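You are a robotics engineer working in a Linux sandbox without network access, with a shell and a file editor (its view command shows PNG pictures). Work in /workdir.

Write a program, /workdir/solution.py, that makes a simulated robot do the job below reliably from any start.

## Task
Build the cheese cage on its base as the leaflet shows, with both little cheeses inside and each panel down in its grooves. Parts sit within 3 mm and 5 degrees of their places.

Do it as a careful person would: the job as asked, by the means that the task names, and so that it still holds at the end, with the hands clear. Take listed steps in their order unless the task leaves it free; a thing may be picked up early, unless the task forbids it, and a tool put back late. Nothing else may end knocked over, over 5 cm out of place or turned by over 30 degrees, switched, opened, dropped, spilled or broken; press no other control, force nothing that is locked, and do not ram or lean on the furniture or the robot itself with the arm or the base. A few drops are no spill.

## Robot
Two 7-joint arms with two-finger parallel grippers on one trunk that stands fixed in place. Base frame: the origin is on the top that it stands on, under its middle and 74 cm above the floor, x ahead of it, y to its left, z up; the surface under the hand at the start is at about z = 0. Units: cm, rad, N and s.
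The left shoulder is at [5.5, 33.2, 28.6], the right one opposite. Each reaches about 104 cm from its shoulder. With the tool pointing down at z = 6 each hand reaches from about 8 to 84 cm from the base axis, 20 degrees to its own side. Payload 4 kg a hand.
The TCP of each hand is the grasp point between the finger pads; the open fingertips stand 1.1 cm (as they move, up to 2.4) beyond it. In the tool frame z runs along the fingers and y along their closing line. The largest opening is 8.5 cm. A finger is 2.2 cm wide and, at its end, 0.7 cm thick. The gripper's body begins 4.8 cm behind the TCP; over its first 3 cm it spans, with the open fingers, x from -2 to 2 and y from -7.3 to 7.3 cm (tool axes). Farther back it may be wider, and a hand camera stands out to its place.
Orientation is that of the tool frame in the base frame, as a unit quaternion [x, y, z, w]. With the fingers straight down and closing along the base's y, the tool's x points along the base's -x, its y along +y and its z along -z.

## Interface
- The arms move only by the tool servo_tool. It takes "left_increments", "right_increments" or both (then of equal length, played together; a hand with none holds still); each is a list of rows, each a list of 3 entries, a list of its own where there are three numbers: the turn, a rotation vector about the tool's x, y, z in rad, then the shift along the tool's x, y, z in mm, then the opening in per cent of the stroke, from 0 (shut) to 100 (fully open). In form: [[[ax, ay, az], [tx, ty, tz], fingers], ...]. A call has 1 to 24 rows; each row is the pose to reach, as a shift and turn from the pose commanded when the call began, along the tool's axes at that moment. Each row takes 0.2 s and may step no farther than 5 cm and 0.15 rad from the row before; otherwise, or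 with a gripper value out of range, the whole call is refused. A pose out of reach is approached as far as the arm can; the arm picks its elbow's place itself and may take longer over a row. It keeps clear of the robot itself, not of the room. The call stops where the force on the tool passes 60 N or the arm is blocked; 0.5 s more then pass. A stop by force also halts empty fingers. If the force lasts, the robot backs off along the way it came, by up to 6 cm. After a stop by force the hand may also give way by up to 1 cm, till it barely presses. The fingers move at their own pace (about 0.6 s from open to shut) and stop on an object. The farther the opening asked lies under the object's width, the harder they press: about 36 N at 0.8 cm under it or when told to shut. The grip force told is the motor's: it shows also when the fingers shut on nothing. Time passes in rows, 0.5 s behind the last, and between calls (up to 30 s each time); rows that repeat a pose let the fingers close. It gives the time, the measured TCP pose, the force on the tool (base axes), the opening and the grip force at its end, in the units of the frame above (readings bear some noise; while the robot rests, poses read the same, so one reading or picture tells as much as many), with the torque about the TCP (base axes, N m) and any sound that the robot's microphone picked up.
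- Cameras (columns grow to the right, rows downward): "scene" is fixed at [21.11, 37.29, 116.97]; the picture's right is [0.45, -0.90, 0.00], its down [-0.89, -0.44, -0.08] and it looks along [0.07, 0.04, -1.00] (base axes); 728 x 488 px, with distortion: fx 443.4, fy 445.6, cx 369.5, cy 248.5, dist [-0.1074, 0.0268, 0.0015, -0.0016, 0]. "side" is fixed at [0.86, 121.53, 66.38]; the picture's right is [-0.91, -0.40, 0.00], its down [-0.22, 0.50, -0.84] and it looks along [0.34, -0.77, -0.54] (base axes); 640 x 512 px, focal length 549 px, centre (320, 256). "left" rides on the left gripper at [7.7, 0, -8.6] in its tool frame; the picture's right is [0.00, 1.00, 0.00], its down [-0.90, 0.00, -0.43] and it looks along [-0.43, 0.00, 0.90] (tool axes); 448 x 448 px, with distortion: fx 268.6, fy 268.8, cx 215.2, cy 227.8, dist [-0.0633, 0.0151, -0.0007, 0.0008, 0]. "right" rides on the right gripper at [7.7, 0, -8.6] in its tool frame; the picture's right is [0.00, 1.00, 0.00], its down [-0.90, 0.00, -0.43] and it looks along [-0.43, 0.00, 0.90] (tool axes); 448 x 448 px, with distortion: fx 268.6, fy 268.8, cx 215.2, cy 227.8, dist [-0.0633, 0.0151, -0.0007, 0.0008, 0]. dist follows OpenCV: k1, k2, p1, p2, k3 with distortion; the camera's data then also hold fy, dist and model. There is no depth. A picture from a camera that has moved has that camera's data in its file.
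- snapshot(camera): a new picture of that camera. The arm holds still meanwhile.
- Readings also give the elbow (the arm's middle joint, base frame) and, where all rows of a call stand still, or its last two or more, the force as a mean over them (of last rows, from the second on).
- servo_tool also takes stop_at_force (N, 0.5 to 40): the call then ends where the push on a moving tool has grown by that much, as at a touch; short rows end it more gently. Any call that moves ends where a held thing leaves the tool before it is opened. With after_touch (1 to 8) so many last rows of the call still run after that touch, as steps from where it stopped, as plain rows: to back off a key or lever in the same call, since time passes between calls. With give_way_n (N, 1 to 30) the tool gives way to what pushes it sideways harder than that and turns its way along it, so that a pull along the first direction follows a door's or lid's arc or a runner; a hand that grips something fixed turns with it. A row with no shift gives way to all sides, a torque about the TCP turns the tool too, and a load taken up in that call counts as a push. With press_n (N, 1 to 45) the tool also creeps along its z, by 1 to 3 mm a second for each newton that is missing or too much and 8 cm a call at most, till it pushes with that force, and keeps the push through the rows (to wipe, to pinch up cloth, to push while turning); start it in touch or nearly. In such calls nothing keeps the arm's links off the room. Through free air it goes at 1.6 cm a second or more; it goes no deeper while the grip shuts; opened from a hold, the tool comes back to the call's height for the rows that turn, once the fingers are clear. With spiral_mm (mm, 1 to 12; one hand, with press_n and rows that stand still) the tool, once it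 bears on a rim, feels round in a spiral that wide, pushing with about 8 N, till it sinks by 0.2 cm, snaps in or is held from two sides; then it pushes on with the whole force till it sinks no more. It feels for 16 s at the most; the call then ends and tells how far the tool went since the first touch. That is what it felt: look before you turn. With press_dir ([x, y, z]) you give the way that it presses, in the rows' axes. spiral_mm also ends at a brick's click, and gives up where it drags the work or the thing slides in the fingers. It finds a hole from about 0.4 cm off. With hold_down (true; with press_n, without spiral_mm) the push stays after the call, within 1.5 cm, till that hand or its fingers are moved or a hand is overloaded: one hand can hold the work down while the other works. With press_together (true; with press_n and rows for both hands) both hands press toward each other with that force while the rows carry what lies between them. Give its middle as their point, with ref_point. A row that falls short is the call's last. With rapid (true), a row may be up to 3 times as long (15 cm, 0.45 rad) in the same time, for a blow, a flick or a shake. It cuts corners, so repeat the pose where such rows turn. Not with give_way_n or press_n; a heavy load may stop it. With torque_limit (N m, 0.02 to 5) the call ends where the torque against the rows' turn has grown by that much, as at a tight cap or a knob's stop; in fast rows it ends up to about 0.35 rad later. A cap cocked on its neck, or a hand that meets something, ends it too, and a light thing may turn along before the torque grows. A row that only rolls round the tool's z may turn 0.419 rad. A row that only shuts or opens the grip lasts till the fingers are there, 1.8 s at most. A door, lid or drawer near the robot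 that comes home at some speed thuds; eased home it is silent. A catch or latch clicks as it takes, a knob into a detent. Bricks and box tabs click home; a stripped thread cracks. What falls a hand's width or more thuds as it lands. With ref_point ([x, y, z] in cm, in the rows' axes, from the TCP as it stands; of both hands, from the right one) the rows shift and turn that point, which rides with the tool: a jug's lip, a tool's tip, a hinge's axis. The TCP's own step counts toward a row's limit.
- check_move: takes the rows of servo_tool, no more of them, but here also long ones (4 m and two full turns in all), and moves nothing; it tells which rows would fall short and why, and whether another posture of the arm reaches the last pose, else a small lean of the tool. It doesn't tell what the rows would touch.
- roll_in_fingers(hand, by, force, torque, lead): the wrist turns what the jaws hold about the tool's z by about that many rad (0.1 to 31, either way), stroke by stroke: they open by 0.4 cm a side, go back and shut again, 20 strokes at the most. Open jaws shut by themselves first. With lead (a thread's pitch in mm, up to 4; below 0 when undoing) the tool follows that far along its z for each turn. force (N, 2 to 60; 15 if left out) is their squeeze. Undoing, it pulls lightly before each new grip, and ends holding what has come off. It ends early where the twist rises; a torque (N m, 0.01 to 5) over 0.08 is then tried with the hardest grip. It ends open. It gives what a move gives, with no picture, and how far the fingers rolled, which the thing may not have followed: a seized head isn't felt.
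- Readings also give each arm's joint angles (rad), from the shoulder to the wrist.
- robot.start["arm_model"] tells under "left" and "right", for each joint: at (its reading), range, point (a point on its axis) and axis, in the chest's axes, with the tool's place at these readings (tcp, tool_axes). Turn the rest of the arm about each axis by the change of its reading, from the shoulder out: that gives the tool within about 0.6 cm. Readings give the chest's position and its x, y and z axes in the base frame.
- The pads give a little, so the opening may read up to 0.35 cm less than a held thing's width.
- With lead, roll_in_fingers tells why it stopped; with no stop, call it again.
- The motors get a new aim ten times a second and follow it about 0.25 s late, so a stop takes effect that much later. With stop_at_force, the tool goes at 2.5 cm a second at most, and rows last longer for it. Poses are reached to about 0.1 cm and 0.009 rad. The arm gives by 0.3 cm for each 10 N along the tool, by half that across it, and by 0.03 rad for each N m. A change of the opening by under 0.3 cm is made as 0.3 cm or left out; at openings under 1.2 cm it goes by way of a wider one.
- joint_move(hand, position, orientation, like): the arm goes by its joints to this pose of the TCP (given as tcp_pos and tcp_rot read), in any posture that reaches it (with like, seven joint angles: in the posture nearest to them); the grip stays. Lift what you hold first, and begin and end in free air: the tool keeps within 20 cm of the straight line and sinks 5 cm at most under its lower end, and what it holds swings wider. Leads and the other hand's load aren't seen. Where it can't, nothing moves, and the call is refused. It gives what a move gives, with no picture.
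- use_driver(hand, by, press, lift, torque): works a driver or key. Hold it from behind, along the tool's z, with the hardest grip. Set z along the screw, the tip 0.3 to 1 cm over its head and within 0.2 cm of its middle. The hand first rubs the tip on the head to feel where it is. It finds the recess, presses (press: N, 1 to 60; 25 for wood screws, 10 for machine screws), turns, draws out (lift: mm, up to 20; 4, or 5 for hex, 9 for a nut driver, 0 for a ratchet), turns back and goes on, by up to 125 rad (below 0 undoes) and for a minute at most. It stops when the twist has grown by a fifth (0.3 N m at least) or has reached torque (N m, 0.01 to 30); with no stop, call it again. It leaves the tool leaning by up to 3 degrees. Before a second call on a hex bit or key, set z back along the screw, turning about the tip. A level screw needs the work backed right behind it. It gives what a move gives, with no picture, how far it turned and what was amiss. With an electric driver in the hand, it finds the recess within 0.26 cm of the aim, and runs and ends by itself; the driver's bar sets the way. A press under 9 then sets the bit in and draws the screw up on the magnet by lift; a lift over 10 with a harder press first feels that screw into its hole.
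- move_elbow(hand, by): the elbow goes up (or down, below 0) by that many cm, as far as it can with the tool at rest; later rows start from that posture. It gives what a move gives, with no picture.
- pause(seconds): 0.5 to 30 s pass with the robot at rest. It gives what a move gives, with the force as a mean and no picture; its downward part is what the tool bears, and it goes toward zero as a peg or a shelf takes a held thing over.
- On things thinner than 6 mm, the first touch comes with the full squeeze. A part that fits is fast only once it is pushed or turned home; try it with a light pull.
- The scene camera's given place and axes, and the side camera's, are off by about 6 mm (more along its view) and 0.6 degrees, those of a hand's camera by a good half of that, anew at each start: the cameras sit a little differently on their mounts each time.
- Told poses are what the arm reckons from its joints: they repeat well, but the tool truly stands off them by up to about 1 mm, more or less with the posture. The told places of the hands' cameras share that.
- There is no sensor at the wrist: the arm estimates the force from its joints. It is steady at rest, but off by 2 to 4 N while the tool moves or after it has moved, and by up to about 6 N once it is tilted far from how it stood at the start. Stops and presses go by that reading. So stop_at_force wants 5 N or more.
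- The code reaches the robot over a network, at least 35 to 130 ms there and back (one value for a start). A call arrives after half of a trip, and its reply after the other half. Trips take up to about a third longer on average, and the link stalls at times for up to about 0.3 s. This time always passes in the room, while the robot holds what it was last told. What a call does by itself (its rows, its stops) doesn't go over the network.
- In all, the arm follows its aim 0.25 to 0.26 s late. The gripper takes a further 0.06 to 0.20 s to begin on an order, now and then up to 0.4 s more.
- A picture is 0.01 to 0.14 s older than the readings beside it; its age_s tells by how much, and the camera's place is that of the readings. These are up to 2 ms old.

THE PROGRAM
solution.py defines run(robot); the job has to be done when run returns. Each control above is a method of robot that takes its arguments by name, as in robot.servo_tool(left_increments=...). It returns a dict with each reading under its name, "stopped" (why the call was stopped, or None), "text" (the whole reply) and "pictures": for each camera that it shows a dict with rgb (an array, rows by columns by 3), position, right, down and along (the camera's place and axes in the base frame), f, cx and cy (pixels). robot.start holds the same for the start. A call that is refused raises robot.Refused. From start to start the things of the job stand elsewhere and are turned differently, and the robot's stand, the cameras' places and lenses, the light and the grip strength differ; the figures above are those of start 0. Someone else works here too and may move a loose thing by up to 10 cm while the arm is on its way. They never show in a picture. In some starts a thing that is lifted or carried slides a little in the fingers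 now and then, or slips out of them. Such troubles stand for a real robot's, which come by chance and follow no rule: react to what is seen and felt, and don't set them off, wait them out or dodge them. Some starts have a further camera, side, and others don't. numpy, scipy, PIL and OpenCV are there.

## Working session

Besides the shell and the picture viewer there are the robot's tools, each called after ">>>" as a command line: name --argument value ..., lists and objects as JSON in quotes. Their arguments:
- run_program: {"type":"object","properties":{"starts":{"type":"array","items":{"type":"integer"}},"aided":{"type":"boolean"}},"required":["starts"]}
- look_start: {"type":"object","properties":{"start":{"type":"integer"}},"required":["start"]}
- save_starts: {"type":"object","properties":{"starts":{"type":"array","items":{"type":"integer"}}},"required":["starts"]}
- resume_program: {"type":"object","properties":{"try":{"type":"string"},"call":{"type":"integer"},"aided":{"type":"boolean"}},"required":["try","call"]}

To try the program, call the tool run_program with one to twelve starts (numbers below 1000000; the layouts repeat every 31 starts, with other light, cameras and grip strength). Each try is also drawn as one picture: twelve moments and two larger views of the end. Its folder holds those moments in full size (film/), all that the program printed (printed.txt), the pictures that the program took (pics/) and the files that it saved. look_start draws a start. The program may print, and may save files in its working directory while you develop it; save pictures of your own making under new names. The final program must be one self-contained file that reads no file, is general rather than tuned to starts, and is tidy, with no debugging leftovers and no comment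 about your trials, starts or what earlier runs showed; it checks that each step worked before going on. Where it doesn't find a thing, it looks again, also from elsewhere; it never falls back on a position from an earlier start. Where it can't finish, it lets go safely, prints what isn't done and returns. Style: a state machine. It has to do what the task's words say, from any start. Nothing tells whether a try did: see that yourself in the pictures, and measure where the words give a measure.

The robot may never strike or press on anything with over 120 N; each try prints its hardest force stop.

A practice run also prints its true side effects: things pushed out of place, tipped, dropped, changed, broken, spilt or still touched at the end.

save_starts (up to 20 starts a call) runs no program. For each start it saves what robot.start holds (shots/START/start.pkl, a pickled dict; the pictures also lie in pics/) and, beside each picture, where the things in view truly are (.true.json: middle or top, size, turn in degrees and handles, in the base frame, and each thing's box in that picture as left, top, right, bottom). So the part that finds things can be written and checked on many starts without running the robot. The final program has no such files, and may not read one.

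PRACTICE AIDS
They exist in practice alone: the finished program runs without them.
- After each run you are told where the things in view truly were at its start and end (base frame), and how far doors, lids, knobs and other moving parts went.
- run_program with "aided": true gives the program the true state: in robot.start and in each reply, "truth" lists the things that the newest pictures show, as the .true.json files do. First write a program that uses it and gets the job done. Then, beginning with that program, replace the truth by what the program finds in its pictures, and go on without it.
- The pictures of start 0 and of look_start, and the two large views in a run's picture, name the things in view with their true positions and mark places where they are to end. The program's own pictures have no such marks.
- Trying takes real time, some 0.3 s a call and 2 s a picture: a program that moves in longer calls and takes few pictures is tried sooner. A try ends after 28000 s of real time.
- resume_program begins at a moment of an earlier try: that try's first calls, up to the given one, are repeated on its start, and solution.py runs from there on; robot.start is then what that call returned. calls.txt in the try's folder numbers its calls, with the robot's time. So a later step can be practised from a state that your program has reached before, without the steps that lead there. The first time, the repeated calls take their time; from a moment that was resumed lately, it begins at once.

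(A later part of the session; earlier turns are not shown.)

```bash
cd /workdir/w; cat src/70_job.py | sed -n 1,420p
```

```text
# ----------------------------------------------------------------------------- the job

CARRY_HEIGHT = 15.5
STAND_OFF = 9.0
HOVER = 2.8
SEATED = (0.1, 0.1, 0.03, 0.004, 0.004, 0.03)
PATIENCE = 8
NUDGES = [(0, 0), (0, 0), (0, 0.15), (0, -0.15), (0.15, 0), (-0.15, 0), (0, 0.28), (0, -0.28)]
# Where the hands look from: the arm's turn outward and the wrist's bend; the second set is for a second look.
OUTLOOKS = [[(1.25, 1.55), (0.8, 1.0), (0.2, 1.6), (0.0, 1.0), (-0.8, 1.55), (-0.65, 0.9)],
            [(1.6, 1.25), (0.7, 1.4), (0.4, 1.15), (-0.3, 1.3), (-0.3, 0.8), (-1.1, 1.3)]]


class Kind:
    """How one kind of part is held and where it goes.

    width: what the jaws shut on; spare: how much wider they open; depth: how far below the part's top they reach;
    yaws, lean: the tool's turns about the part's axis, and its most about the closing line;
    asides: how far off the part's axis the pads may hold it; turns: the part's own turns that look alike;
    flips: whether it looks alike upside down; engage: how far it sinks into its place;
    ups: which of its axes may point up when it is laid down for another grip.
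    """

    def __init__(self, name, shape, places, engage, width, spare, depth, yaws, lean, turns,
                 asides=(), flips=False, ups=()):
        self.name, self.shape, self.places, self.engage = name, shape, places, engage
        self.width, self.depth, self.turns = width, depth, turn(Z, np.array(turns))
        self.taking, self.putting = (width, min(width + spare, OPEN)), (width, width + 1)
        body = shape.solids[0].middle
        self.ends = shift(body) @ turn(X, HALVES[:1 + (shape is not ROOF)]) @ shift(-body)
        self.flips = self.ends[:1 + flips]
        rests = [turn(Z, yaw) @ lie @ shift(-shape.middle) for up in ups for yaw in (0, math.pi / 4)
                 for lie in SQUARE_TURNS if lie[2, :3] @ up > 0.5]
        self.rests = [raised(rest, -move(rest, shape.corners)[:, 2].min()) for rest in rests]
        leans = 0.15 * np.arange(-round(lean / 0.15), round(lean / 0.15) + 1)
        yaw, lean, aside = (grid.ravel() for grid in np.meshgrid(yaws, leans, (0, *asides)))
        across, inset = 0.5 * np.sin(lean), min(0.6 * depth, 1.8) * np.cos(lean)
        lowest = inset * np.cos(lean) + (1.1 - np.abs(across)) * np.abs(np.sin(lean))
        height = shape.corners[:, 2].max() - depth + lowest
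        # In the part's frame: the middles of the pads' hold with z down, and the tool's poses.
        self.pivots = turn(Z, yaw) @ shift(np.c_[aside, 0 * aside, height]) @ POINT_DOWN
        self.grips = self.pivots @ turn(Y, lean) @ shift(np.c_[across, 0 * lean, inset - tip_reach(width)])
        self.grip_costs = 2 * lean ** 2 + 0.3 * np.abs(aside) + 1.5 * (aside != 0)

    def seats(self, place):
        return self.places[place] @ self.turns


def panel_kind(name, shape, places, asides):
    return Kind(name, shape, places, engage=POST_TOP, width=0.6, spare=1.5, depth=2.6,
                yaws=HALVES, lean=1.05, turns=HALVES, asides=asides, flips=True)


# In the leaflet's order.
KINDS = [
    Kind("draining block", BLOCK, [shift(0, 0, BASE_TOP)], engage=0.5, width=5.85, spare=2.0, depth=1.2,
         yaws=HALVES, lean=0.75, turns=HALVES, ups=(Z, X, -X)),
    Kind("cheese", CHEESE, [shift(x, 0, BASE_TOP + DISH_FLOOR) for x in (DISH_X, -DISH_X)], engage=0.8,
         width=4.8, spare=2.2, depth=1.45, yaws=ALL_ROUND, lean=1.2, turns=ALL_ROUND, flips=True, ups=(Z, -Z)),
    Kind("post", POST, [standing(a * SOCKET[0], b * SOCKET[1], yaw, BASE_TOP)
                        for (a, b), yaw in zip(((-1, -1), (1, -1), (1, 1), (-1, 1)), QUARTERS)], engage=TENON,
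         width=2.6, spare=1.5, depth=3.7, yaws=QUARTERS, lean=1.35, turns=[0], asides=(0.9, -0.9),
         ups=(X, Y, -X, -Y)),
    panel_kind("long panel", LONG_PANEL, [shift(0, y, BASE_TOP) for y in (SOCKET[1], -SOCKET[1])], (2, -2, 4, -4)),
    panel_kind("short panel", SHORT_PANEL, [standing(x, 0, math.pi / 2, BASE_TOP) for x in (SOCKET[0], -SOCKET[0])],
               (2, -2)),
    Kind("roof", ROOF, [shift(0, 0, BASE_TOP + POST_TOP - ROOF_RIM)], engage=ROOF_RIM, width=2.6, spare=2.5, depth=2.0,
         yaws=ALL_ROUND, lean=0.6, turns=HALVES, ups=(Z,)),
]


def kind_of(thing):
    return next((kind for kind in KINDS if kind.shape is thing.shape), None)


@dataclasses.dataclass
class Plan:
    """Which hand takes which part (which way up, in which grip, from which carrier and pose on it) to which place.

    With no place, the seat is a pose on the table where the part is laid down for another grip;
    with no pivot either, it is drawn there under the fingertips.
    """
    cost: float
    hand: Hand
    kind: Kind
    part: Thing
    origin: tuple
    grip: np.ndarray
    pivot: np.ndarray
    place: int
    seat: np.ndarray


def pick_run(shape, pose, grips):
    """The tool's poses for taking a part: standing off, gripping, lifted."""
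    at = pose @ grips
    lift = CARRY_HEIGHT - move(pose, shape.corners)[:, 2].min()
    return np.stack([at @ shift(-STAND_OFF * Z), at, raised(at, max(lift, 3))], -3)


def place_run(kind, seats, grips):
    """The tool's poses for putting a part on a seat (given in the base frame): lifted, down."""
    at = seats @ grips
    return np.stack([raised(at, CARRY_HEIGHT - seats[..., 2, 3] - kind.shape.corners[:, 2].min()), at], -3)


class Job:
    """The state machine. Each state is a method that does a step, checks it and returns the next state."""

    def __init__(self, robot):
        self.room = Room(robot)
        self.lost = kit()
        self.base = next(group[0] for group in self.lost if group[0].shape is BASE)
        self.filled = {}
        self.plan = self.hand = self.gauged_by = self.watcher = None
        self.calibrated, self.fallen, self.inspected = set(), {}, {}
        self.views, self.overviews, self.first_views, self.setbacks, self.false_leads = [], [], [], [], []
        self.troubles = self.misses = 0
        self.puts = collections.Counter()

    def run(self):
        state = self.survey
        while state:
            log(f"[{state.__name__}]", self.plan.kind.name if self.plan else "")
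            try:
                state = state()
            except (Trouble, self.room.robot.Refused, ValueError) as trouble:
                print(f"{state.__name__}: {trouble}")
                self.troubles += 1
                state = self.recover if self.troubles <= PATIENCE + 3 else self.report

    # -- helpers

    @property
    def things(self):
        return self.room.things

    def lose(self, thing):
        """Forgets where the thing is, and so all that it carries."""
        group = group_of(thing, self.things)
        self.room.things = [other for other in self.things if other not in group]
        thing.hand_to(None)
        thing.pivot = np.eye(4)
        self.lost.append(group)
        self.inspected.pop(thing, None)
        if thing is self.base:
            self.gauged_by = None

    def doubtful(self):
        """A fallen part that has been found but not looked at from near by, or None."""
        return next((part for part in self.fallen if part in self.things and part not in self.inspected), None)

    def outward(self, hand, azimuth, bend=None, roll=0.0):
        angles = tucked(azimuth * np.sign(hand.chain.shoulder[1]) * hand.chain.signs[0], roll)
        angles[5] = bend or angles[5]
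        return angles

    def park(self, hand):
        goal = self.outward(hand, 1.75, roll=np.clip(hand.angles[6], -2.5, 2.5))
        if np.abs(goal - hand.angles).max() > 0.4:
            hand.travel(goal)

    def rise(self, hand, height):
        if hand.pose[2, 3] < height:
            hand.slide(raised(hand.aim, height - hand.aim[2, 3]))

    def look_round(self, outlooks):
        """Takes pictures of the whole table from high up, with one hand after the other."""
        for hand in sorted(self.room.hands, key=lambda hand: hand is not self.hand):
            self.park(hand)
        self.overviews.append(self.room.overview())
        for hand in self.room.hands:
            for azimuth, bend in outlooks:
                hand.travel(self.outward(hand, azimuth, bend))
                self.views.append(hand.look())
                if hand.load:
                    self.views[-1].blockers.append(Thing("load", hand.load.shape, hand.load.pose))
            self.overviews.append(self.room.overview())
            self.park(hand)
        for hand in set(self.room.hands) - self.calibrated:
            share = find_seat([view for view in self.views if view.mount is hand.mount])
            log("  seat", hand.side, share)
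            if share > 0.6:
                self.calibrated.add(hand)
        for mount in [hand.mount for hand in self.room.hands] + [self.room.scene_mount]:
            mount.learn_hue([view for view in self.views + self.overviews if view.mount is mount])
        return Chart(self.views, self.overviews)

    def seat(self, kind, place, part, seat):
        """Notes that the part sits in that place."""
        part.carrier, part.local, part.pivot = self.base, seat, np.eye(4)
        self.filled[kind, place] = part
        self.fallen.pop(part, None)

    def may_centre(self, part):
        """Whether the part is the cheese at hand, which has play in its dish and can still be set down anew."""
        return part.shape is CHEESE and part is self.plan.part and self.puts[part] < 3

    def near_views(self, hand, part, count):
        """Pictures of a part from that many sides, with that hand; none if it can't get there."""
        self.park(self.room.other(hand))
        self.hand, views, size = hand, [], 1.5 * (part.shape.radius - CHEESE.radius)
        for _ in range(count):
            poses = facing(hand, part.middle, ALL_ROUND, np.arange(-1.2, 0.7, 0.2), np.add((17, 22, 28), size))
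            eyes = (poses @ hand.mount.local)[:, :3, 3]
            sights = unit(eyes - part.middle)
            costs = 4 * (sights[:, 2] - 0.8) ** 2 + 0.06 * length(eyes - part.middle)
            for view in views:
                costs += 3 * count * np.maximum(sights @ unit(view.eye - part.middle) - 0.6, 0)
            posture = self.room.viewpoint(hand, [part], poses, costs)
            if posture is None:
                return []
            hand.travel(posture)
            views.append(hand.look())
        return views

    def likely_poses(self, part, reach):
        """Where a fallen part is most apt to be, within that reach: in a place, or where it was taken from."""
        kind = kind_of(part)
        poses = [self.base.pose @ kind.places[place] for place in self.free_places(kind)]
        if self.plan.part is part:
            carrier, local = self.plan.origin
            poses.append(carrier.pose @ local if carrier else local)
        return [pose for pose in poses if length((move(pose, part.shape.middle) - part.middle)[:2]) < reach]

    def find_fallen(self, part, chart, last_look):
        """Seeks a part all round where it was lost. If little shows at the last look, it may be under that spot."""
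        if part.local is None or not (kind_of(part) and self.plan):
            return False
        part.local = lost_at = self.fallen.setdefault(part, part.local)
        leads = np.reshape(self.false_leads[len(self.false_leads) // 3 * 3:], (-1, 1, 3))
        if not len(leads) and any(chart.match(part, pose, self.things) > 0.72 for pose in self.likely_poses(part, 5)):
            return True
        part.local = lost_at

        def allowed(points):
            on_table = self.room.unseen.gaps(np.insert(points * (1, 1, 0), 3, 0, axis=-1)) > -2
            return on_table & (length(points - leads) > 9).all(0)

        views = [view for view in chart.views if view.match(self.first_views)]
        centred, merits = Clues(views, part, self.things, self.first_views).hunt(32, allowed)
        log("  hunt", merits[:3], centred[0][:3, 3])
        under = part.middle.clip((-FAR, -FAR, 0), (FAR, FAR, 6))
        if merits[0] > 0.6 or not allowed(under[None])[0]:
            part.local = centred[0] @ shift(-part.shape.middle)
        elif last_look:
            part.local = shift(under - part.middle) @ part.local
        else:
            return False
        return True

    def view_of(self, hand, subjects, target, yaws, distances, pitches=np.arange(-0.3, 0.5, 0.15)):
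        """Goes where the hand's camera shows the subjects well and takes a picture; None if it can't."""
        posture = self.room.viewpoint(hand, subjects, facing(hand, target, yaws, pitches, distances))
        if posture is None:
            return None
        hand.travel(posture)
        return hand.look()

    def rate(self, hand, runs, widths, ignore, touching=np.inf):
        """The costs of going through each run of poses, the second of which is at the work, and the postures."""
        _, first, index = np.unique(runs.round(3).reshape(len(runs), -1) + 0.0, axis=0,
                                    return_index=True, return_inverse=True)
        runs = runs[first]
        costs = [self.room.crowding(runs[:, 0], hand_balls(OPEN) + (0, 0, 0, 0.8), ignore)]
        for end, share, width in itertools.product({0, runs.shape[1] - 1} - {1}, (0, 0.2, 0.45, 0.7), widths):
            poses = runs[:, 1] + share * (runs[:, end] - runs[:, 1])
            costs.append(self.room.crowding(poses, hand_balls(width) + (0, 0, 0, 0.7 * share), ignore))
        cost = np.minimum(np.max(costs, axis=0), touching)
        angles, clear = np.zeros(runs.shape[:2] + (7,)), np.isfinite(cost)
        if clear.any():
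            angles[clear], strain = self.room.postures(hand, runs[clear], aside=True)
            cost[clear] += strain
        return cost[index.ravel()], angles[index.ravel()]

    def free_places(self, kind):
        return [place for place in range(len(kind.places)) if (kind, place) not in self.filled]

    def plans(self, kind, parts, ignore):
        """The best way for each hand to put each of the parts in each of the free places.

        The things to ignore may be gone by then: ways that they bar now only cost more.
        """
        grips = kind.grips
        for hand in self.room.hands:
            puts = {}
            for place in self.free_places(kind):
                runs = place_run(kind, self.base.pose @ kind.seats(place)[:, None], grips[None]).reshape(-1, 2, 4, 4)
                put, angles = self.rate(hand, runs, kind.putting, ignore)
                puts[place] = put.reshape(-1, len(grips)), angles[:, 0].reshape(-1, len(grips), 7), runs[:, 1]
            for part, flip in itertools.product(parts, kind.flips):
                runs = pick_run(kind.shape, part.pose @ flip, grips)
                take, angles = self.rate(hand, runs, kind.taking, [part])
                take += kind.grip_costs + 0.06 * np.abs(angles[:, 0] - hand.angles).max(-1)
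                take += 0.7 * (hand is not self.hand) - 0.5 * (self.inspected.get(part) is hand)
                take += self.distrust(hand, part, grips)
                rated = [thing for thing in self.things if thing is part or thing not in ignore]
                for place, (put, put_angles, downs) in puts.items():
                    cost = take + put + 0.1 * np.abs(put_angles - angles[:, 2]).max(-1)
                    able = np.isfinite(cost)
                    cost[able] += self.room.crowding(downs[able.ravel()], hand_balls(kind.width), rated).clip(0, 15)
                    s, g = np.unravel_index(cost.argmin(), cost.shape)
                    if np.isfinite(cost[s, g]):
                        yield Plan(cost[s, g], hand, kind, part, (part.carrier, part.local @ flip),
                                   grips[g], kind.pivots[g], place, kind.seats(place)[s])

    def detour(self, kind, part):
        """A plan to lay a part down so that it can be taken to its place, as it can't from where it lies; or None."""
        rests = [shift(spot) @ rest for spot in self.room.free_spots(self.base.middle) for rest in kind.rests]
        ways = {}
        for hand, end in itertools.product(self.room.hands, kind.ends) if rests else ():
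            grips = end @ kind.grips
            take, _ = self.rate(hand, pick_run(kind.shape, part.pose, grips), kind.taking, [part])
            take += self.distrust(hand, part, grips) + 0.2 * kind.grip_costs
            for g in [g for g in np.argsort(take)[:12:2] if np.isfinite(take[g])]:
                put, _ = self.rate(hand, place_run(kind, np.array(rests), grips[g]), kind.putting, [part])
                for k in np.flatnonzero(np.isfinite(put)):
                    plan = Plan(take[g] + put[k], hand, kind, part, (part.carrier, part.local),
                                grips[g], end @ kind.pivots[g], None, rests[k])
                    ways[k] = min(ways.get(k, plan), plan, key=lambda plan: plan.cost)
        laid = {Thing(part.name, part.shape, plan.seat): plan
                for plan in sorted(ways.values(), key=lambda plan: plan.cost)[:24]}
        onward = min(self.plans(kind, laid, [part]), key=lambda plan: plan.cost + laid[plan.part].cost, default=None)
        return onward and laid[onward.part]

    def rescue(self, kind, part):
        """A plan to draw a part that the fingers can't get round into the open; or None."""
        axis = part.shape.size * np.eye(3)[part.shape.size.argmax()]
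        spots = move(part.pose, part.shape.middle + np.outer((0, 0.25, -0.25), axis))
        tops = np.array([spot + 20 * Z * (1 - part.hit(spot + 20 * Z, spot[None])) for spot in spots])
        spot, yaw, lean = (grid.ravel() for grid in np.meshgrid(range(3), ALL_ROUND, np.arange(-0.9, 1, 0.3)))
        touches = shift(tops[spot]) @ turn(Z, yaw) @ POINT_DOWN @ turn(Y, lean) @ shift(-tip_reach(0) * Z)
        grips = inverse(part.pose) @ touches
        for way in self.room.ways_out(part)[:12]:
            runs, options = np.stack([raised(touches, 8), touches, shift(way) @ touches], 1), []
            for hand in self.room.hands:
                costs = self.rate(hand, runs, [0], [part])[0] + self.distrust(hand, part, grips)
                costs += 2 * lean ** 2 + (spot > 0)
                options.append(Plan(costs.min(), hand, kind, part, (None, part.local),
                                    grips[costs.argmin()], None, None, shift(way) @ part.pose))
            plan = min(options, key=lambda plan: plan.cost)
            if np.isfinite(plan.cost):
                return plan
        return None

    def distrust(self, hand, part, grips):
        """An extra cost for grips like those that have failed since a part was last put in place."""
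        return sum(3 * (np.einsum("kij,ij->k", grips[:, :3, :3], failed.grip[:3, :3]) > 2.85)
                   for failed in self.setbacks if failed.hand is hand and failed.part is part)

    def reach(self, run):
        """Goes to the first pose of a run, in a posture that suits all of it."""
        angles, cost = self.room.postures(self.hand, run[None], self.hand.width)
        if not np.isfinite(cost[0]):
            raise Trouble(f"the {self.hand.side} hand can't reach there")
        self.hand.travel(angles[0, 0])
        self.hand.slide(run[0])

    def settle(self, goal, point):
        """Corrects the aim until a point that rides with the tool truly is where the goal has it."""
        for _ in range(4):
            miss = move(goal, point) - move(self.hand.pose, point)
            if length(miss[:2]) < 0.04:
                break
            self.hand.follow([shift(0.8 * miss) @ self.hand.aim])

    def holds(self):
        """Whether the fingers stand as far apart as the part is wide."""
        return -min(0.65, self.plan.kind.width / 2) < self.hand.width - self.plan.kind.width < 0.35

    def keep_hold(self):
        if not self.holds():
            raise Trouble(f"the {self.plan.kind.name} has left the fingers")

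    def sight_part(self, reach, swing, favour):
        """Measures the part to be taken, and its holder. Tells how far it is from where it was thought to be."""
        part, view = self.plan.part, self.hand.look()
        before, holder = part.pose, part.carrier or part
        share, count = follow_up(view, holder, self.things, reach, swing)
        log("  sight", (share, count))
        if count > 10 and share < 0.45:
            self.lose(holder)
            raise Trouble(f"the {holder.name} is not where it was")
        if part.carrier:
            if part.shape is POST:
                poses, play = part.local @ turn(Z, QUARTERS), (0.1, 0.1, 0, 0, 0, 0.02)
            else:
                poses, play = part.local @ turn(X, np.array([0, 0.06, -0.06])), (0.2, 0.05, 0, 0.02, 0, 0.02)
            share, count = fit_best([view], part, self.things, poses, play, favour)
            log("  part", (share, count))
            if count > 25 and share < 0.42:
                self.lose(part)
                raise Trouble(f"a {part.name} is not in its holder")
        log("  at", where(part), "off", apart(part.shape, before, part.pose))
        return apart(part.shape, before, part.pose)

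    def sight_load(self, view):
        """Measures the part in the fingers. Tells how far it has slid there."""
        part = self.plan.part
        self.keep_hold()
        before = part.local
        measure_held(view, part, self.things)
        log("  held", self.hand.width, unscrew(inverse(inverse(self.plan.grip) @ part.pivot) @ part.local @ part.pivot)[[0, 2, 4, 5]],
            "slid", apart(part.shape, before, part.local))
        return apart(part.shape, before, part.local)

    def watch(self):
        """Measures from the other hand how the part hangs over the base. Tells how far that is from the belief."""
        if self.watcher is None:
            return 0
        part, base, view = self.plan.part, self.base, self.watcher.look()
        self.keep_hold()
        before, seated = part.local, base.local
        pairs = [(view, thing) for thing in group_of(base, self.things)]
        fit([(base, (0.2, 0.2, 0.2, 0.003, 0.003, 0.003))], pairs, self.things)
        view.carried, base.local = seated @ inverse(base.local) @ view.carried, seated
        search(view, [part], self.things, spread_out(x=(0.9, 0.3), z=(2.1, 0.3), turn_y=(0.6, 0.025)))
        share, count = agreement(fit([(part, (0.3, 0.03, 0.3, 0.002, 0.1, 0.002))], [(view, part)], self.things))
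        moved = unscrew(inverse(before @ part.pivot) @ part.local @ part.pivot) * (share > 0.55 and count > 15)
```

```bash
cd /workdir/w; cat src/70_job.py | sed -n 420,800p
```

```text
        moved = unscrew(inverse(before @ part.pivot) @ part.local @ part.pivot) * (share > 0.55 and count > 15)
        part.local = before @ part.pivot @ screw(moved * (1, 0, 1, 0, 1, 0)) @ inverse(part.pivot)
        log("  watch", (share, count), moved[[0, 1, 2, 4]], apart(part.shape, before, part.local))
        return apart(part.shape, before, part.local)

    def dismiss_watcher(self):
        watcher, self.watcher = self.watcher, None
        if watcher:
            self.park(watcher)

    def goal(self, height):
        """The tool's pose that holds the part that high over its seat; a little aside after misses."""
        nudge = shift(*NUDGES[self.misses % len(NUDGES)], 0)
        return raised(self.base.pose @ self.plan.seat @ nudge, height) @ inverse(self.plan.part.local)

    def lower(self, height, step):
        """Goes straight down to that height over the seat. Tells whether nothing was in the way."""
        drop = self.hand.aim[2, 3] - self.goal(height)[2, 3]
        return self.hand.slide(raised(self.hand.aim, -drop), step, stop_at_force=7)

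    def let_go(self):
        """Opens the fingers and takes them up and away from the part."""
        hand, kind = self.hand, self.plan.kind
        hand.set_fingers(kind.putting[1])
        hand.slide(raised(hand.aim, kind.depth + 1), step=1)
        hand.opening = OPEN
        hand.slide(raised(hand.aim, 5))

    # -- states

    def survey(self):
        """Finds what is lost, checks that the rest is still in its place, and notes the clutter."""
        if self.hand is None:
            for hand in self.room.hands:
                self.rise(hand, 42)
        self.views, self.overviews = [], []
        for outlooks in OUTLOOKS:
            chart = self.look_round(outlooks)
            for thing in [thing for thing in self.things if thing.carrier is None]:
                was = thing.local
                share = chart.match(thing, was, self.things)
                log("  still", thing.name, share, length(thing.local[:3, 3] - was[:3, 3]))
                if share < 0.55:
                    self.lose(thing)
                elif length(thing.local[:3, 3] - was[:3, 3]) < 1:
                    thing.local = was
            for group in sorted(self.lost, key=lambda group: FINDING_ORDER.index(group[0].shape)):
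                if chart.find(group, self.things) or self.find_fallen(group[0], chart, outlooks is OUTLOOKS[-1]):
                    self.lost.remove(group)
                    self.things.extend(group)
            self.room.note_clutter(chart)
            if not self.lost:
                break
        self.first_views = self.first_views or self.views + self.overviews
        self.views, self.overviews = [], []
        if self.base not in self.things:
            raise Trouble("the base is not to be seen")
        return self.carry if self.hand and self.hand.load else self.choose

    def choose(self):
        """Plans the next step of the leaflet: fallen parts first, and none that another place needs more."""
        kind = next((kind for kind in KINDS if self.free_places(kind)), None)
        if kind is None or self.troubles > PATIENCE:
            return self.finish
        if self.doubtful():
            return self.inspect
        parts = [part for part in self.things if part.shape is kind.shape and part not in self.filled.values()]
        plans = sorted(self.plans(kind, parts, parts), key=lambda plan: plan.cost)
        costs = np.full((len(parts), len(kind.places)), 100.0)
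        for plan in plans[::-1]:
            costs[parts.index(plan.part), plan.place] = plan.cost

        def urgency(plan):
            rest = np.delete(np.delete(costs, parts.index(plan.part), 0), plan.place, 1)
            return 20 * (plan.part in self.fallen) - 2 * plan.cost - rest[linear_sum_assignment(rest)].sum()

        stuck = [part for part, row in zip(parts, costs) if row.min() == 100 and (part in self.fallen or not plans)]
        ways = (self.detour(kind, part) or part in self.fallen and self.rescue(kind, part) for part in stuck)
        plan = next(filter(None, ways), max(plans, key=urgency, default=None))
        if plan is None:
            for part in set(stuck) & set(self.fallen):
                self.false_leads.append(part.middle)
                self.lose(part)
            raise Trouble(f"there is no way to put a {kind.name} in place")
        plan.part.place(plan.origin[1])
        log("  plan", plan.hand.side, kind.name, where(plan.part), "cost", plan.cost, "lean", math.pi - tilt_of(plan.grip), "DETOUR" * (plan.place is None), "DRAG" * (plan.pivot is None))
        self.plan, self.hand, self.misses = plan, plan.hand, 0
        self.park(self.room.other(plan.hand))
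        if plan.pivot is None:
            return self.drag
        if self.gauged_by is not plan.hand and plan.place is not None:
            return self.gauge
        if kind.shape is CHEESE and self.inspected.get(plan.part) is not plan.hand:
            return self.inspect
        return self.approach

    def gauge(self):
        """Measures the base with the working hand, and checks the parts on it that are new or may have moved."""
        base, hand = self.base, self.hand
        unsure = {place: part for place, part in self.filled.items() if part not in self.inspected and not hand.load}
        view = self.view_of(hand, [base, *unsure.values()][:2], base.middle + 3 * Z, ALL_ROUND, (24, 28, 32))
        if view is None:
            raise Trouble("the base can't be seen from near by")
        base_share, count = follow_up(view, base, self.things, 1.2, 0.06)
        log("  gauged", (base_share, count))
        if count < 40 and hand.load:
            return self.put_back
        for place, part in unsure.items():
            seat = part.local
            turns = turn(Z, QUARTERS[:4 if part.shape is POST else 1])
            share, count = fit_best([view], part, self.things, seat @ turns, SEATED, favour=4)
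            log("  seated", part.name, (share, count), apart(part.shape, seat, part.local))
            sure, near = (0.72, 0.11) if self.may_centre(part) else (0.5, 1)
            if count > 20 and (share < sure or apart(part.shape, seat, part.local) > near):
                del self.filled[place]
                part.hand_to(None)
                self.fallen[part], self.gauged_by = part.local, None
                return self.inspect
            self.inspected[part] = hand
        if base_share < 0.6:
            self.lose(base)
            raise Trouble("the base is not where it was")
        self.gauged_by = hand
        return self.carry if hand.load else self.choose

    def inspect(self):
        """Finds from several sides how a cheese or a fallen part lies; the latter may also sit in a place."""
        doubtful, base = self.doubtful(), self.base
        part = doubtful or self.plan.part
        kind = kind_of(part)
        hands = sorted(self.room.hands, key=lambda hand: abs(length(hand.chain.shoulder - part.middle) - 50))
        tries = (self.near_views(hand, part, 3 if doubtful else 2) for hand in (hands if doubtful else [self.hand]))
        views = next(filter(None, tries), None)
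        if views is None:
            raise Trouble(f"the {part.name} can't be seen from near by")
        if length(part.middle - base.middle) < 15:
            pairs = list(itertools.product(views, group_of(base, self.things)))
            fit([(base, (0.1, 0.1, 0, 0, 0, 0.01))], pairs, self.things)
            self.gauged_by = None
        likely, lead = self.likely_poses(part, 12), part.middle
        if not (kind.shape is CHEESE and lie_of_cheese(views, part, self.things) > 0.6
                or lie_of_part(views, part, self.things, likely)):
            self.false_leads.append(lead)
            self.lose(part)
            raise Trouble(f"the {part.name} is not where it was")
        log("  lies", where(part))
        self.inspected[part], self.false_leads = self.hand, []
        if part in self.fallen:
            self.fallen[part] = part.local
        middle = shift(kind.shape.middle)
        for place in self.free_places(kind):
            for seat, flip in itertools.product(kind.seats(place), kind.flips):
                off = unscrew(inverse(base.pose @ seat @ middle) @ part.pose @ flip @ middle)
                if length(off[:3]) < 1 and length(off[3:]) < 0.2: log("  off", off, (base.pose[:3, :3] @ seat[:3, :3] @ off[:3]))
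                if length(off[:3]) < (0.18 if self.may_centre(part) else 0.35) and length(off[3:]) < 0.2:
                    self.seat(kind, place, part, seat)
        return self.choose

    def drag(self):
        """Presses the shut fingers on a part that is hemmed in, and draws it along the table."""
        plan, hand, part = self.plan, self.hand, self.plan.part
        touch, way = part.pose @ plan.grip, plan.seat[:3, 3] - part.pose[:3, 3]
        self.reach(np.array([raised(touch, 8), touch, shift(way) @ touch]))
        hand.set_fingers(0)
        if not hand.slide(raised(touch, 1), step=1, stop_at_force=10):
            raise Trouble(f"the fingers met something over the {plan.kind.name}")
        hand.slide(raised(touch, -1), step=0.2, stop_at_force=6)
        hand.slide(shift(way) @ hand.aim, step=0.5, press_n=10, press_dir=listed(-hand.aim[2, :3]))
        log("  dragged", way, hand.pose[:3, 3] - touch[:3, 3], hand.force, hand.stopped)
        hand.aim = hand.pose
        hand.slide(raised(hand.aim, 10), step=2)
        hand.set_fingers(OPEN)
        self.fallen[part] = part.local = shift(way / 2) @ part.local
        self.setbacks.append(plan)
        self.troubles += 1
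        del self.inspected[part]
        return self.inspect if self.troubles <= PATIENCE else self.finish

    def approach(self):
        """Stands off the part and measures it."""
        self.hand.opening = OPEN
        self.reach(pick_run(self.plan.kind.shape, self.plan.part.pose, self.plan.grip))
        return self.choose if self.sight_part(1.5, 0.1, 1) > 1.0 else self.grasp

    def grasp(self):
        plan, hand, part, kind = self.plan, self.hand, self.plan.part, self.plan.kind
        at = part.pose @ plan.grip
        hand.set_fingers(kind.taking[1])
        if not (hand.slide(at @ shift(0, 0, -kind.depth - 1.5), step=2) and hand.slide(at, step=0.5, stop_at_force=10)):
            raise Trouble(f"the fingers met something at the {kind.name}: {hand.stopped}")
        self.settle(at, np.zeros(3))
        if self.sight_part(0.6, 0.04, 6) > 0.5:
            hand.slide(at @ shift(0, 0, -kind.depth - 1.5), step=1)
            return self.choose
        hand.set_fingers(0)
        log("  shut", hand.width, hand.force, hand.stopped)
        if not self.holds():
            raise Trouble(f"the fingers missed the {kind.name}")
        plan.origin = (None, plan.seat) if plan.place is None else (part.carrier, part.local)
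        off = unscrew(inverse(plan.pivot) @ plan.grip @ inverse(hand.pose) @ part.pose @ plan.pivot)
        part.carrier, part.pivot = hand, plan.pivot
        part.local = inverse(plan.grip) @ plan.pivot @ screw(off * (1, 0, 1, 0, 1, 0)) @ inverse(plan.pivot)
        return self.lift

    def lift(self):
        hand, part = self.hand, self.plan.part
        height = CARRY_HEIGHT - move(part.pose, part.shape.corners)[:, 2].min()
        if hand.slide(raised(hand.aim, 2.5), step=0.6):
            hand.slide(raised(hand.aim, max(height - 2.5, 0)), step=2.5)
        log("  lifted", hand.width, hand.force, hand.stopped)
        self.sight_load(hand.look())
        return self.carry

    def carry(self):
        """Takes the part over a free place; over another than planned if that suits better as it is held now."""
        plan, hand, kind = self.plan, self.hand, self.plan.kind
        if plan.place is None:
            return self.put_back
        options = [(place, seat) for place in self.free_places(kind) for seat in kind.seats(place)]
        runs = place_run(kind, self.base.pose @ np.array([seat for _, seat in options]), inverse(plan.part.local))
        costs, _ = self.rate(hand, runs, kind.putting, [], touching=8)
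        costs -= [4 * np.allclose(seat, plan.seat) for _, seat in options]
        if not np.isfinite(costs.min()):
            return self.put_back
        plan.place, plan.seat = options[costs.argmin()]
        self.reach(runs[costs.argmin()])
        self.keep_hold()
        return self.align

    def align(self):
        """Just over the place, measures the part in the fingers and the base under it."""
        plan, hand, part, kind, base = self.plan, self.hand, self.plan.part, self.plan.kind, self.base
        for _ in range(3):
            hand.slide(self.goal(kind.engage + HOVER), step=1.5)
            view, before = hand.look(), base.local
            if self.watcher is None:
                self.sight_load(view)
            pairs = [(view, thing) for thing in group_of(base, self.things)]
            share, count = agreement(fit([(base, (0.1, 0.1, 0, 0, 0, 0.01))], pairs, self.things, (4, 3, 2)))
            if count > 40 and share < 0.65:
                base.local = before
                share, count = follow_up(view, base, self.things, 1.5, 0.1)
            log("  base", (share, count), unscrew(inverse(before) @ base.local)[[0, 1, 5]])
            if count > 40 and share < 0.45:
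                self.lose(base)
                raise Trouble("the base is not where it was")
            if count <= 40:
                self.gauged_by = None
            if apart(BASE, before, base.local) > 2:
                self.dismiss_watcher()
                self.rise(hand, self.goal(CARRY_HEIGHT)[2, 3] - plan.seat[2, 3])
                return self.gauge
            if apart(kind.shape, self.goal(kind.engage + HOVER) @ part.local, part.pose) < 0.7:
                break
        hard_to_see = kind.engage > 2 or (self.misses and kind.shape is POST)
        return self.witness if hard_to_see and self.watcher is None else self.engage

    def witness(self):
        """The other hand goes where it sees from the side how a tall part hangs over its place."""
        part, other = self.plan.part, self.room.other(self.hand)
        poses = facing(other, part.middle - 3 * Z, ALL_ROUND, np.arange(-1.0, 0.7, 0.2), (28, 36, 46, 58))
        sights = (poses @ other.mount.local)[:, :3, 3] - part.middle
        costs = 0.05 * length(sights) + 5 * (1 - np.abs(unit(sights) @ self.hand.pose[:3, 1]))
        posture = self.room.viewpoint(other, [part], poses, costs)
        if posture is not None:
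            self.watcher = other
            other.travel(posture)
        return self.engage

    def engage(self):
        """Sets the part's foot just over its place, and a panel's corners into the grooves."""
        hand, part, kind = self.hand, self.plan.part, self.plan.kind
        self.watch()
        for _ in range(3):
            if not hand.slide(self.goal(kind.engage + 0.5), step=0.6, stop_at_force=7):
                return self.back_off
            self.settle(self.goal(kind.engage + 0.5), move(part.local, kind.shape.corners[:, 2].min() * Z))
            if self.watch() < 0.1:
                break
        if kind.engage > 2:
            if not self.lower(kind.engage - 1, 0.12):
                return self.back_off
            if (self.watch() if self.watcher else self.sight_load(hand.look())) > 0.4:
                return self.back_off
        self.dismiss_watcher()
        return self.insert

    def insert(self):
        """Lowers the part gently until it rests. Fingers that rest on the block may leave a flat part higher."""
        kind = self.plan.kind
        if kind.engage < 2 or self.lower(0.4, 0.5):
            self.lower(-0.6, 0.11)
        log("  down", self.hand.pose[:3, 3] - self.goal(0)[:3, 3], self.hand.force, bool(self.hand.stopped), self.hand.width)
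        self.keep_hold()
        allowed = 0.75 if kind.engage < 1 and self.misses else 0.3
        return self.release if self.hand.pose[2, 3] - self.goal(0)[2, 3] < allowed else self.back_off

    def back_off(self):
        """Takes up again a part that did not go down."""
        hand, kind = self.hand, self.plan.kind
        self.keep_hold()
        log("  missed at", hand.pose[2, 3] - self.goal(0)[2, 3])
        hand.slide(raised(hand.aim, self.goal(kind.engage + HOVER)[2, 3] - hand.aim[2, 3]), step=1)
        self.misses += 1
        if self.misses >= len(NUDGES):
            return self.put_back
        return self.align if self.gauged_by or self.watcher or self.misses < 2 else self.gauge

    def release(self):
        plan = self.plan
        self.seat(plan.kind, plan.place, plan.part, plan.seat)
        self.inspected.pop(plan.part, None)
        self.let_go()
        self.troubles, self.setbacks = self.puts[plan.part], []
        self.puts[plan.part] += 1
        return self.gauge

    def put_back(self):
        """Sets the part down where it came from or where a detour has it, to be taken anew or left there."""
        plan, hand, part = self.plan, self.hand, self.plan.part
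        self.dismiss_watcher()
        carrier, local = plan.origin
        down = (carrier.pose @ local if carrier else local) @ inverse(part.local)
        self.rise(hand, hand.pose[2, 3] + CARRY_HEIGHT - move(part.pose, part.shape.corners)[:, 2].min())
        self.reach(np.array([raised(down, hand.pose[2, 3] - down[2, 3]), down]))
        if hand.slide(raised(down, 3), step=1, stop_at_force=7):
            self.settle(raised(down, 3), part.local[:3, 3])
            hand.slide(raised(hand.aim, -3.5), step=0.15, stop_at_force=7)
        part.carrier, part.local, part.pivot = carrier, local, np.eye(4)
        self.setbacks.append(plan)
        self.inspected.pop(part, None)
        self.troubles += 1
        if carrier is None:
            self.fallen[part] = local
        self.let_go()
        return self.choose

    def recover(self):
        """Gets the hand clear after a trouble, and finds again what is lost."""
        hand = self.hand
        if self.plan:
            self.setbacks.append(self.plan)
        if hand and hand.load and not self.holds():
            log("DROPPED", hand.load.name)
            self.fallen[hand.load] = hand.load.pose
            self.lose(hand.load)
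            self.inspected, self.gauged_by = {}, None
        if hand and hand.load:
            self.rise(hand, hand.pose[2, 3] + CARRY_HEIGHT - move(hand.load.pose, hand.load.shape.corners)[:, 2].min())
        elif hand:
            hand.set_fingers(min(hand.width + 1, OPEN))
            hand.slide(hand.aim @ shift(0, 0, -4), step=1)
            self.rise(hand, 18)
            hand.set_fingers(OPEN)
        self.dismiss_watcher()
        if self.troubles > PATIENCE:
            return self.put_back if hand and hand.load else self.finish
        return self.survey if self.lost else self.carry if hand and hand.load else self.choose

    def finish(self):
        for hand in sorted(self.room.hands, key=lambda hand: hand is not self.hand):
            self.park(hand)
        return self.report

    def report(self):
        missing = [kind.name for kind in KINDS for _ in self.free_places(kind)]
        print(f"Not in place: {', '.join(missing)}." if missing else "The cheese cage is built.")


def run(robot):
    Job(robot).run()
```

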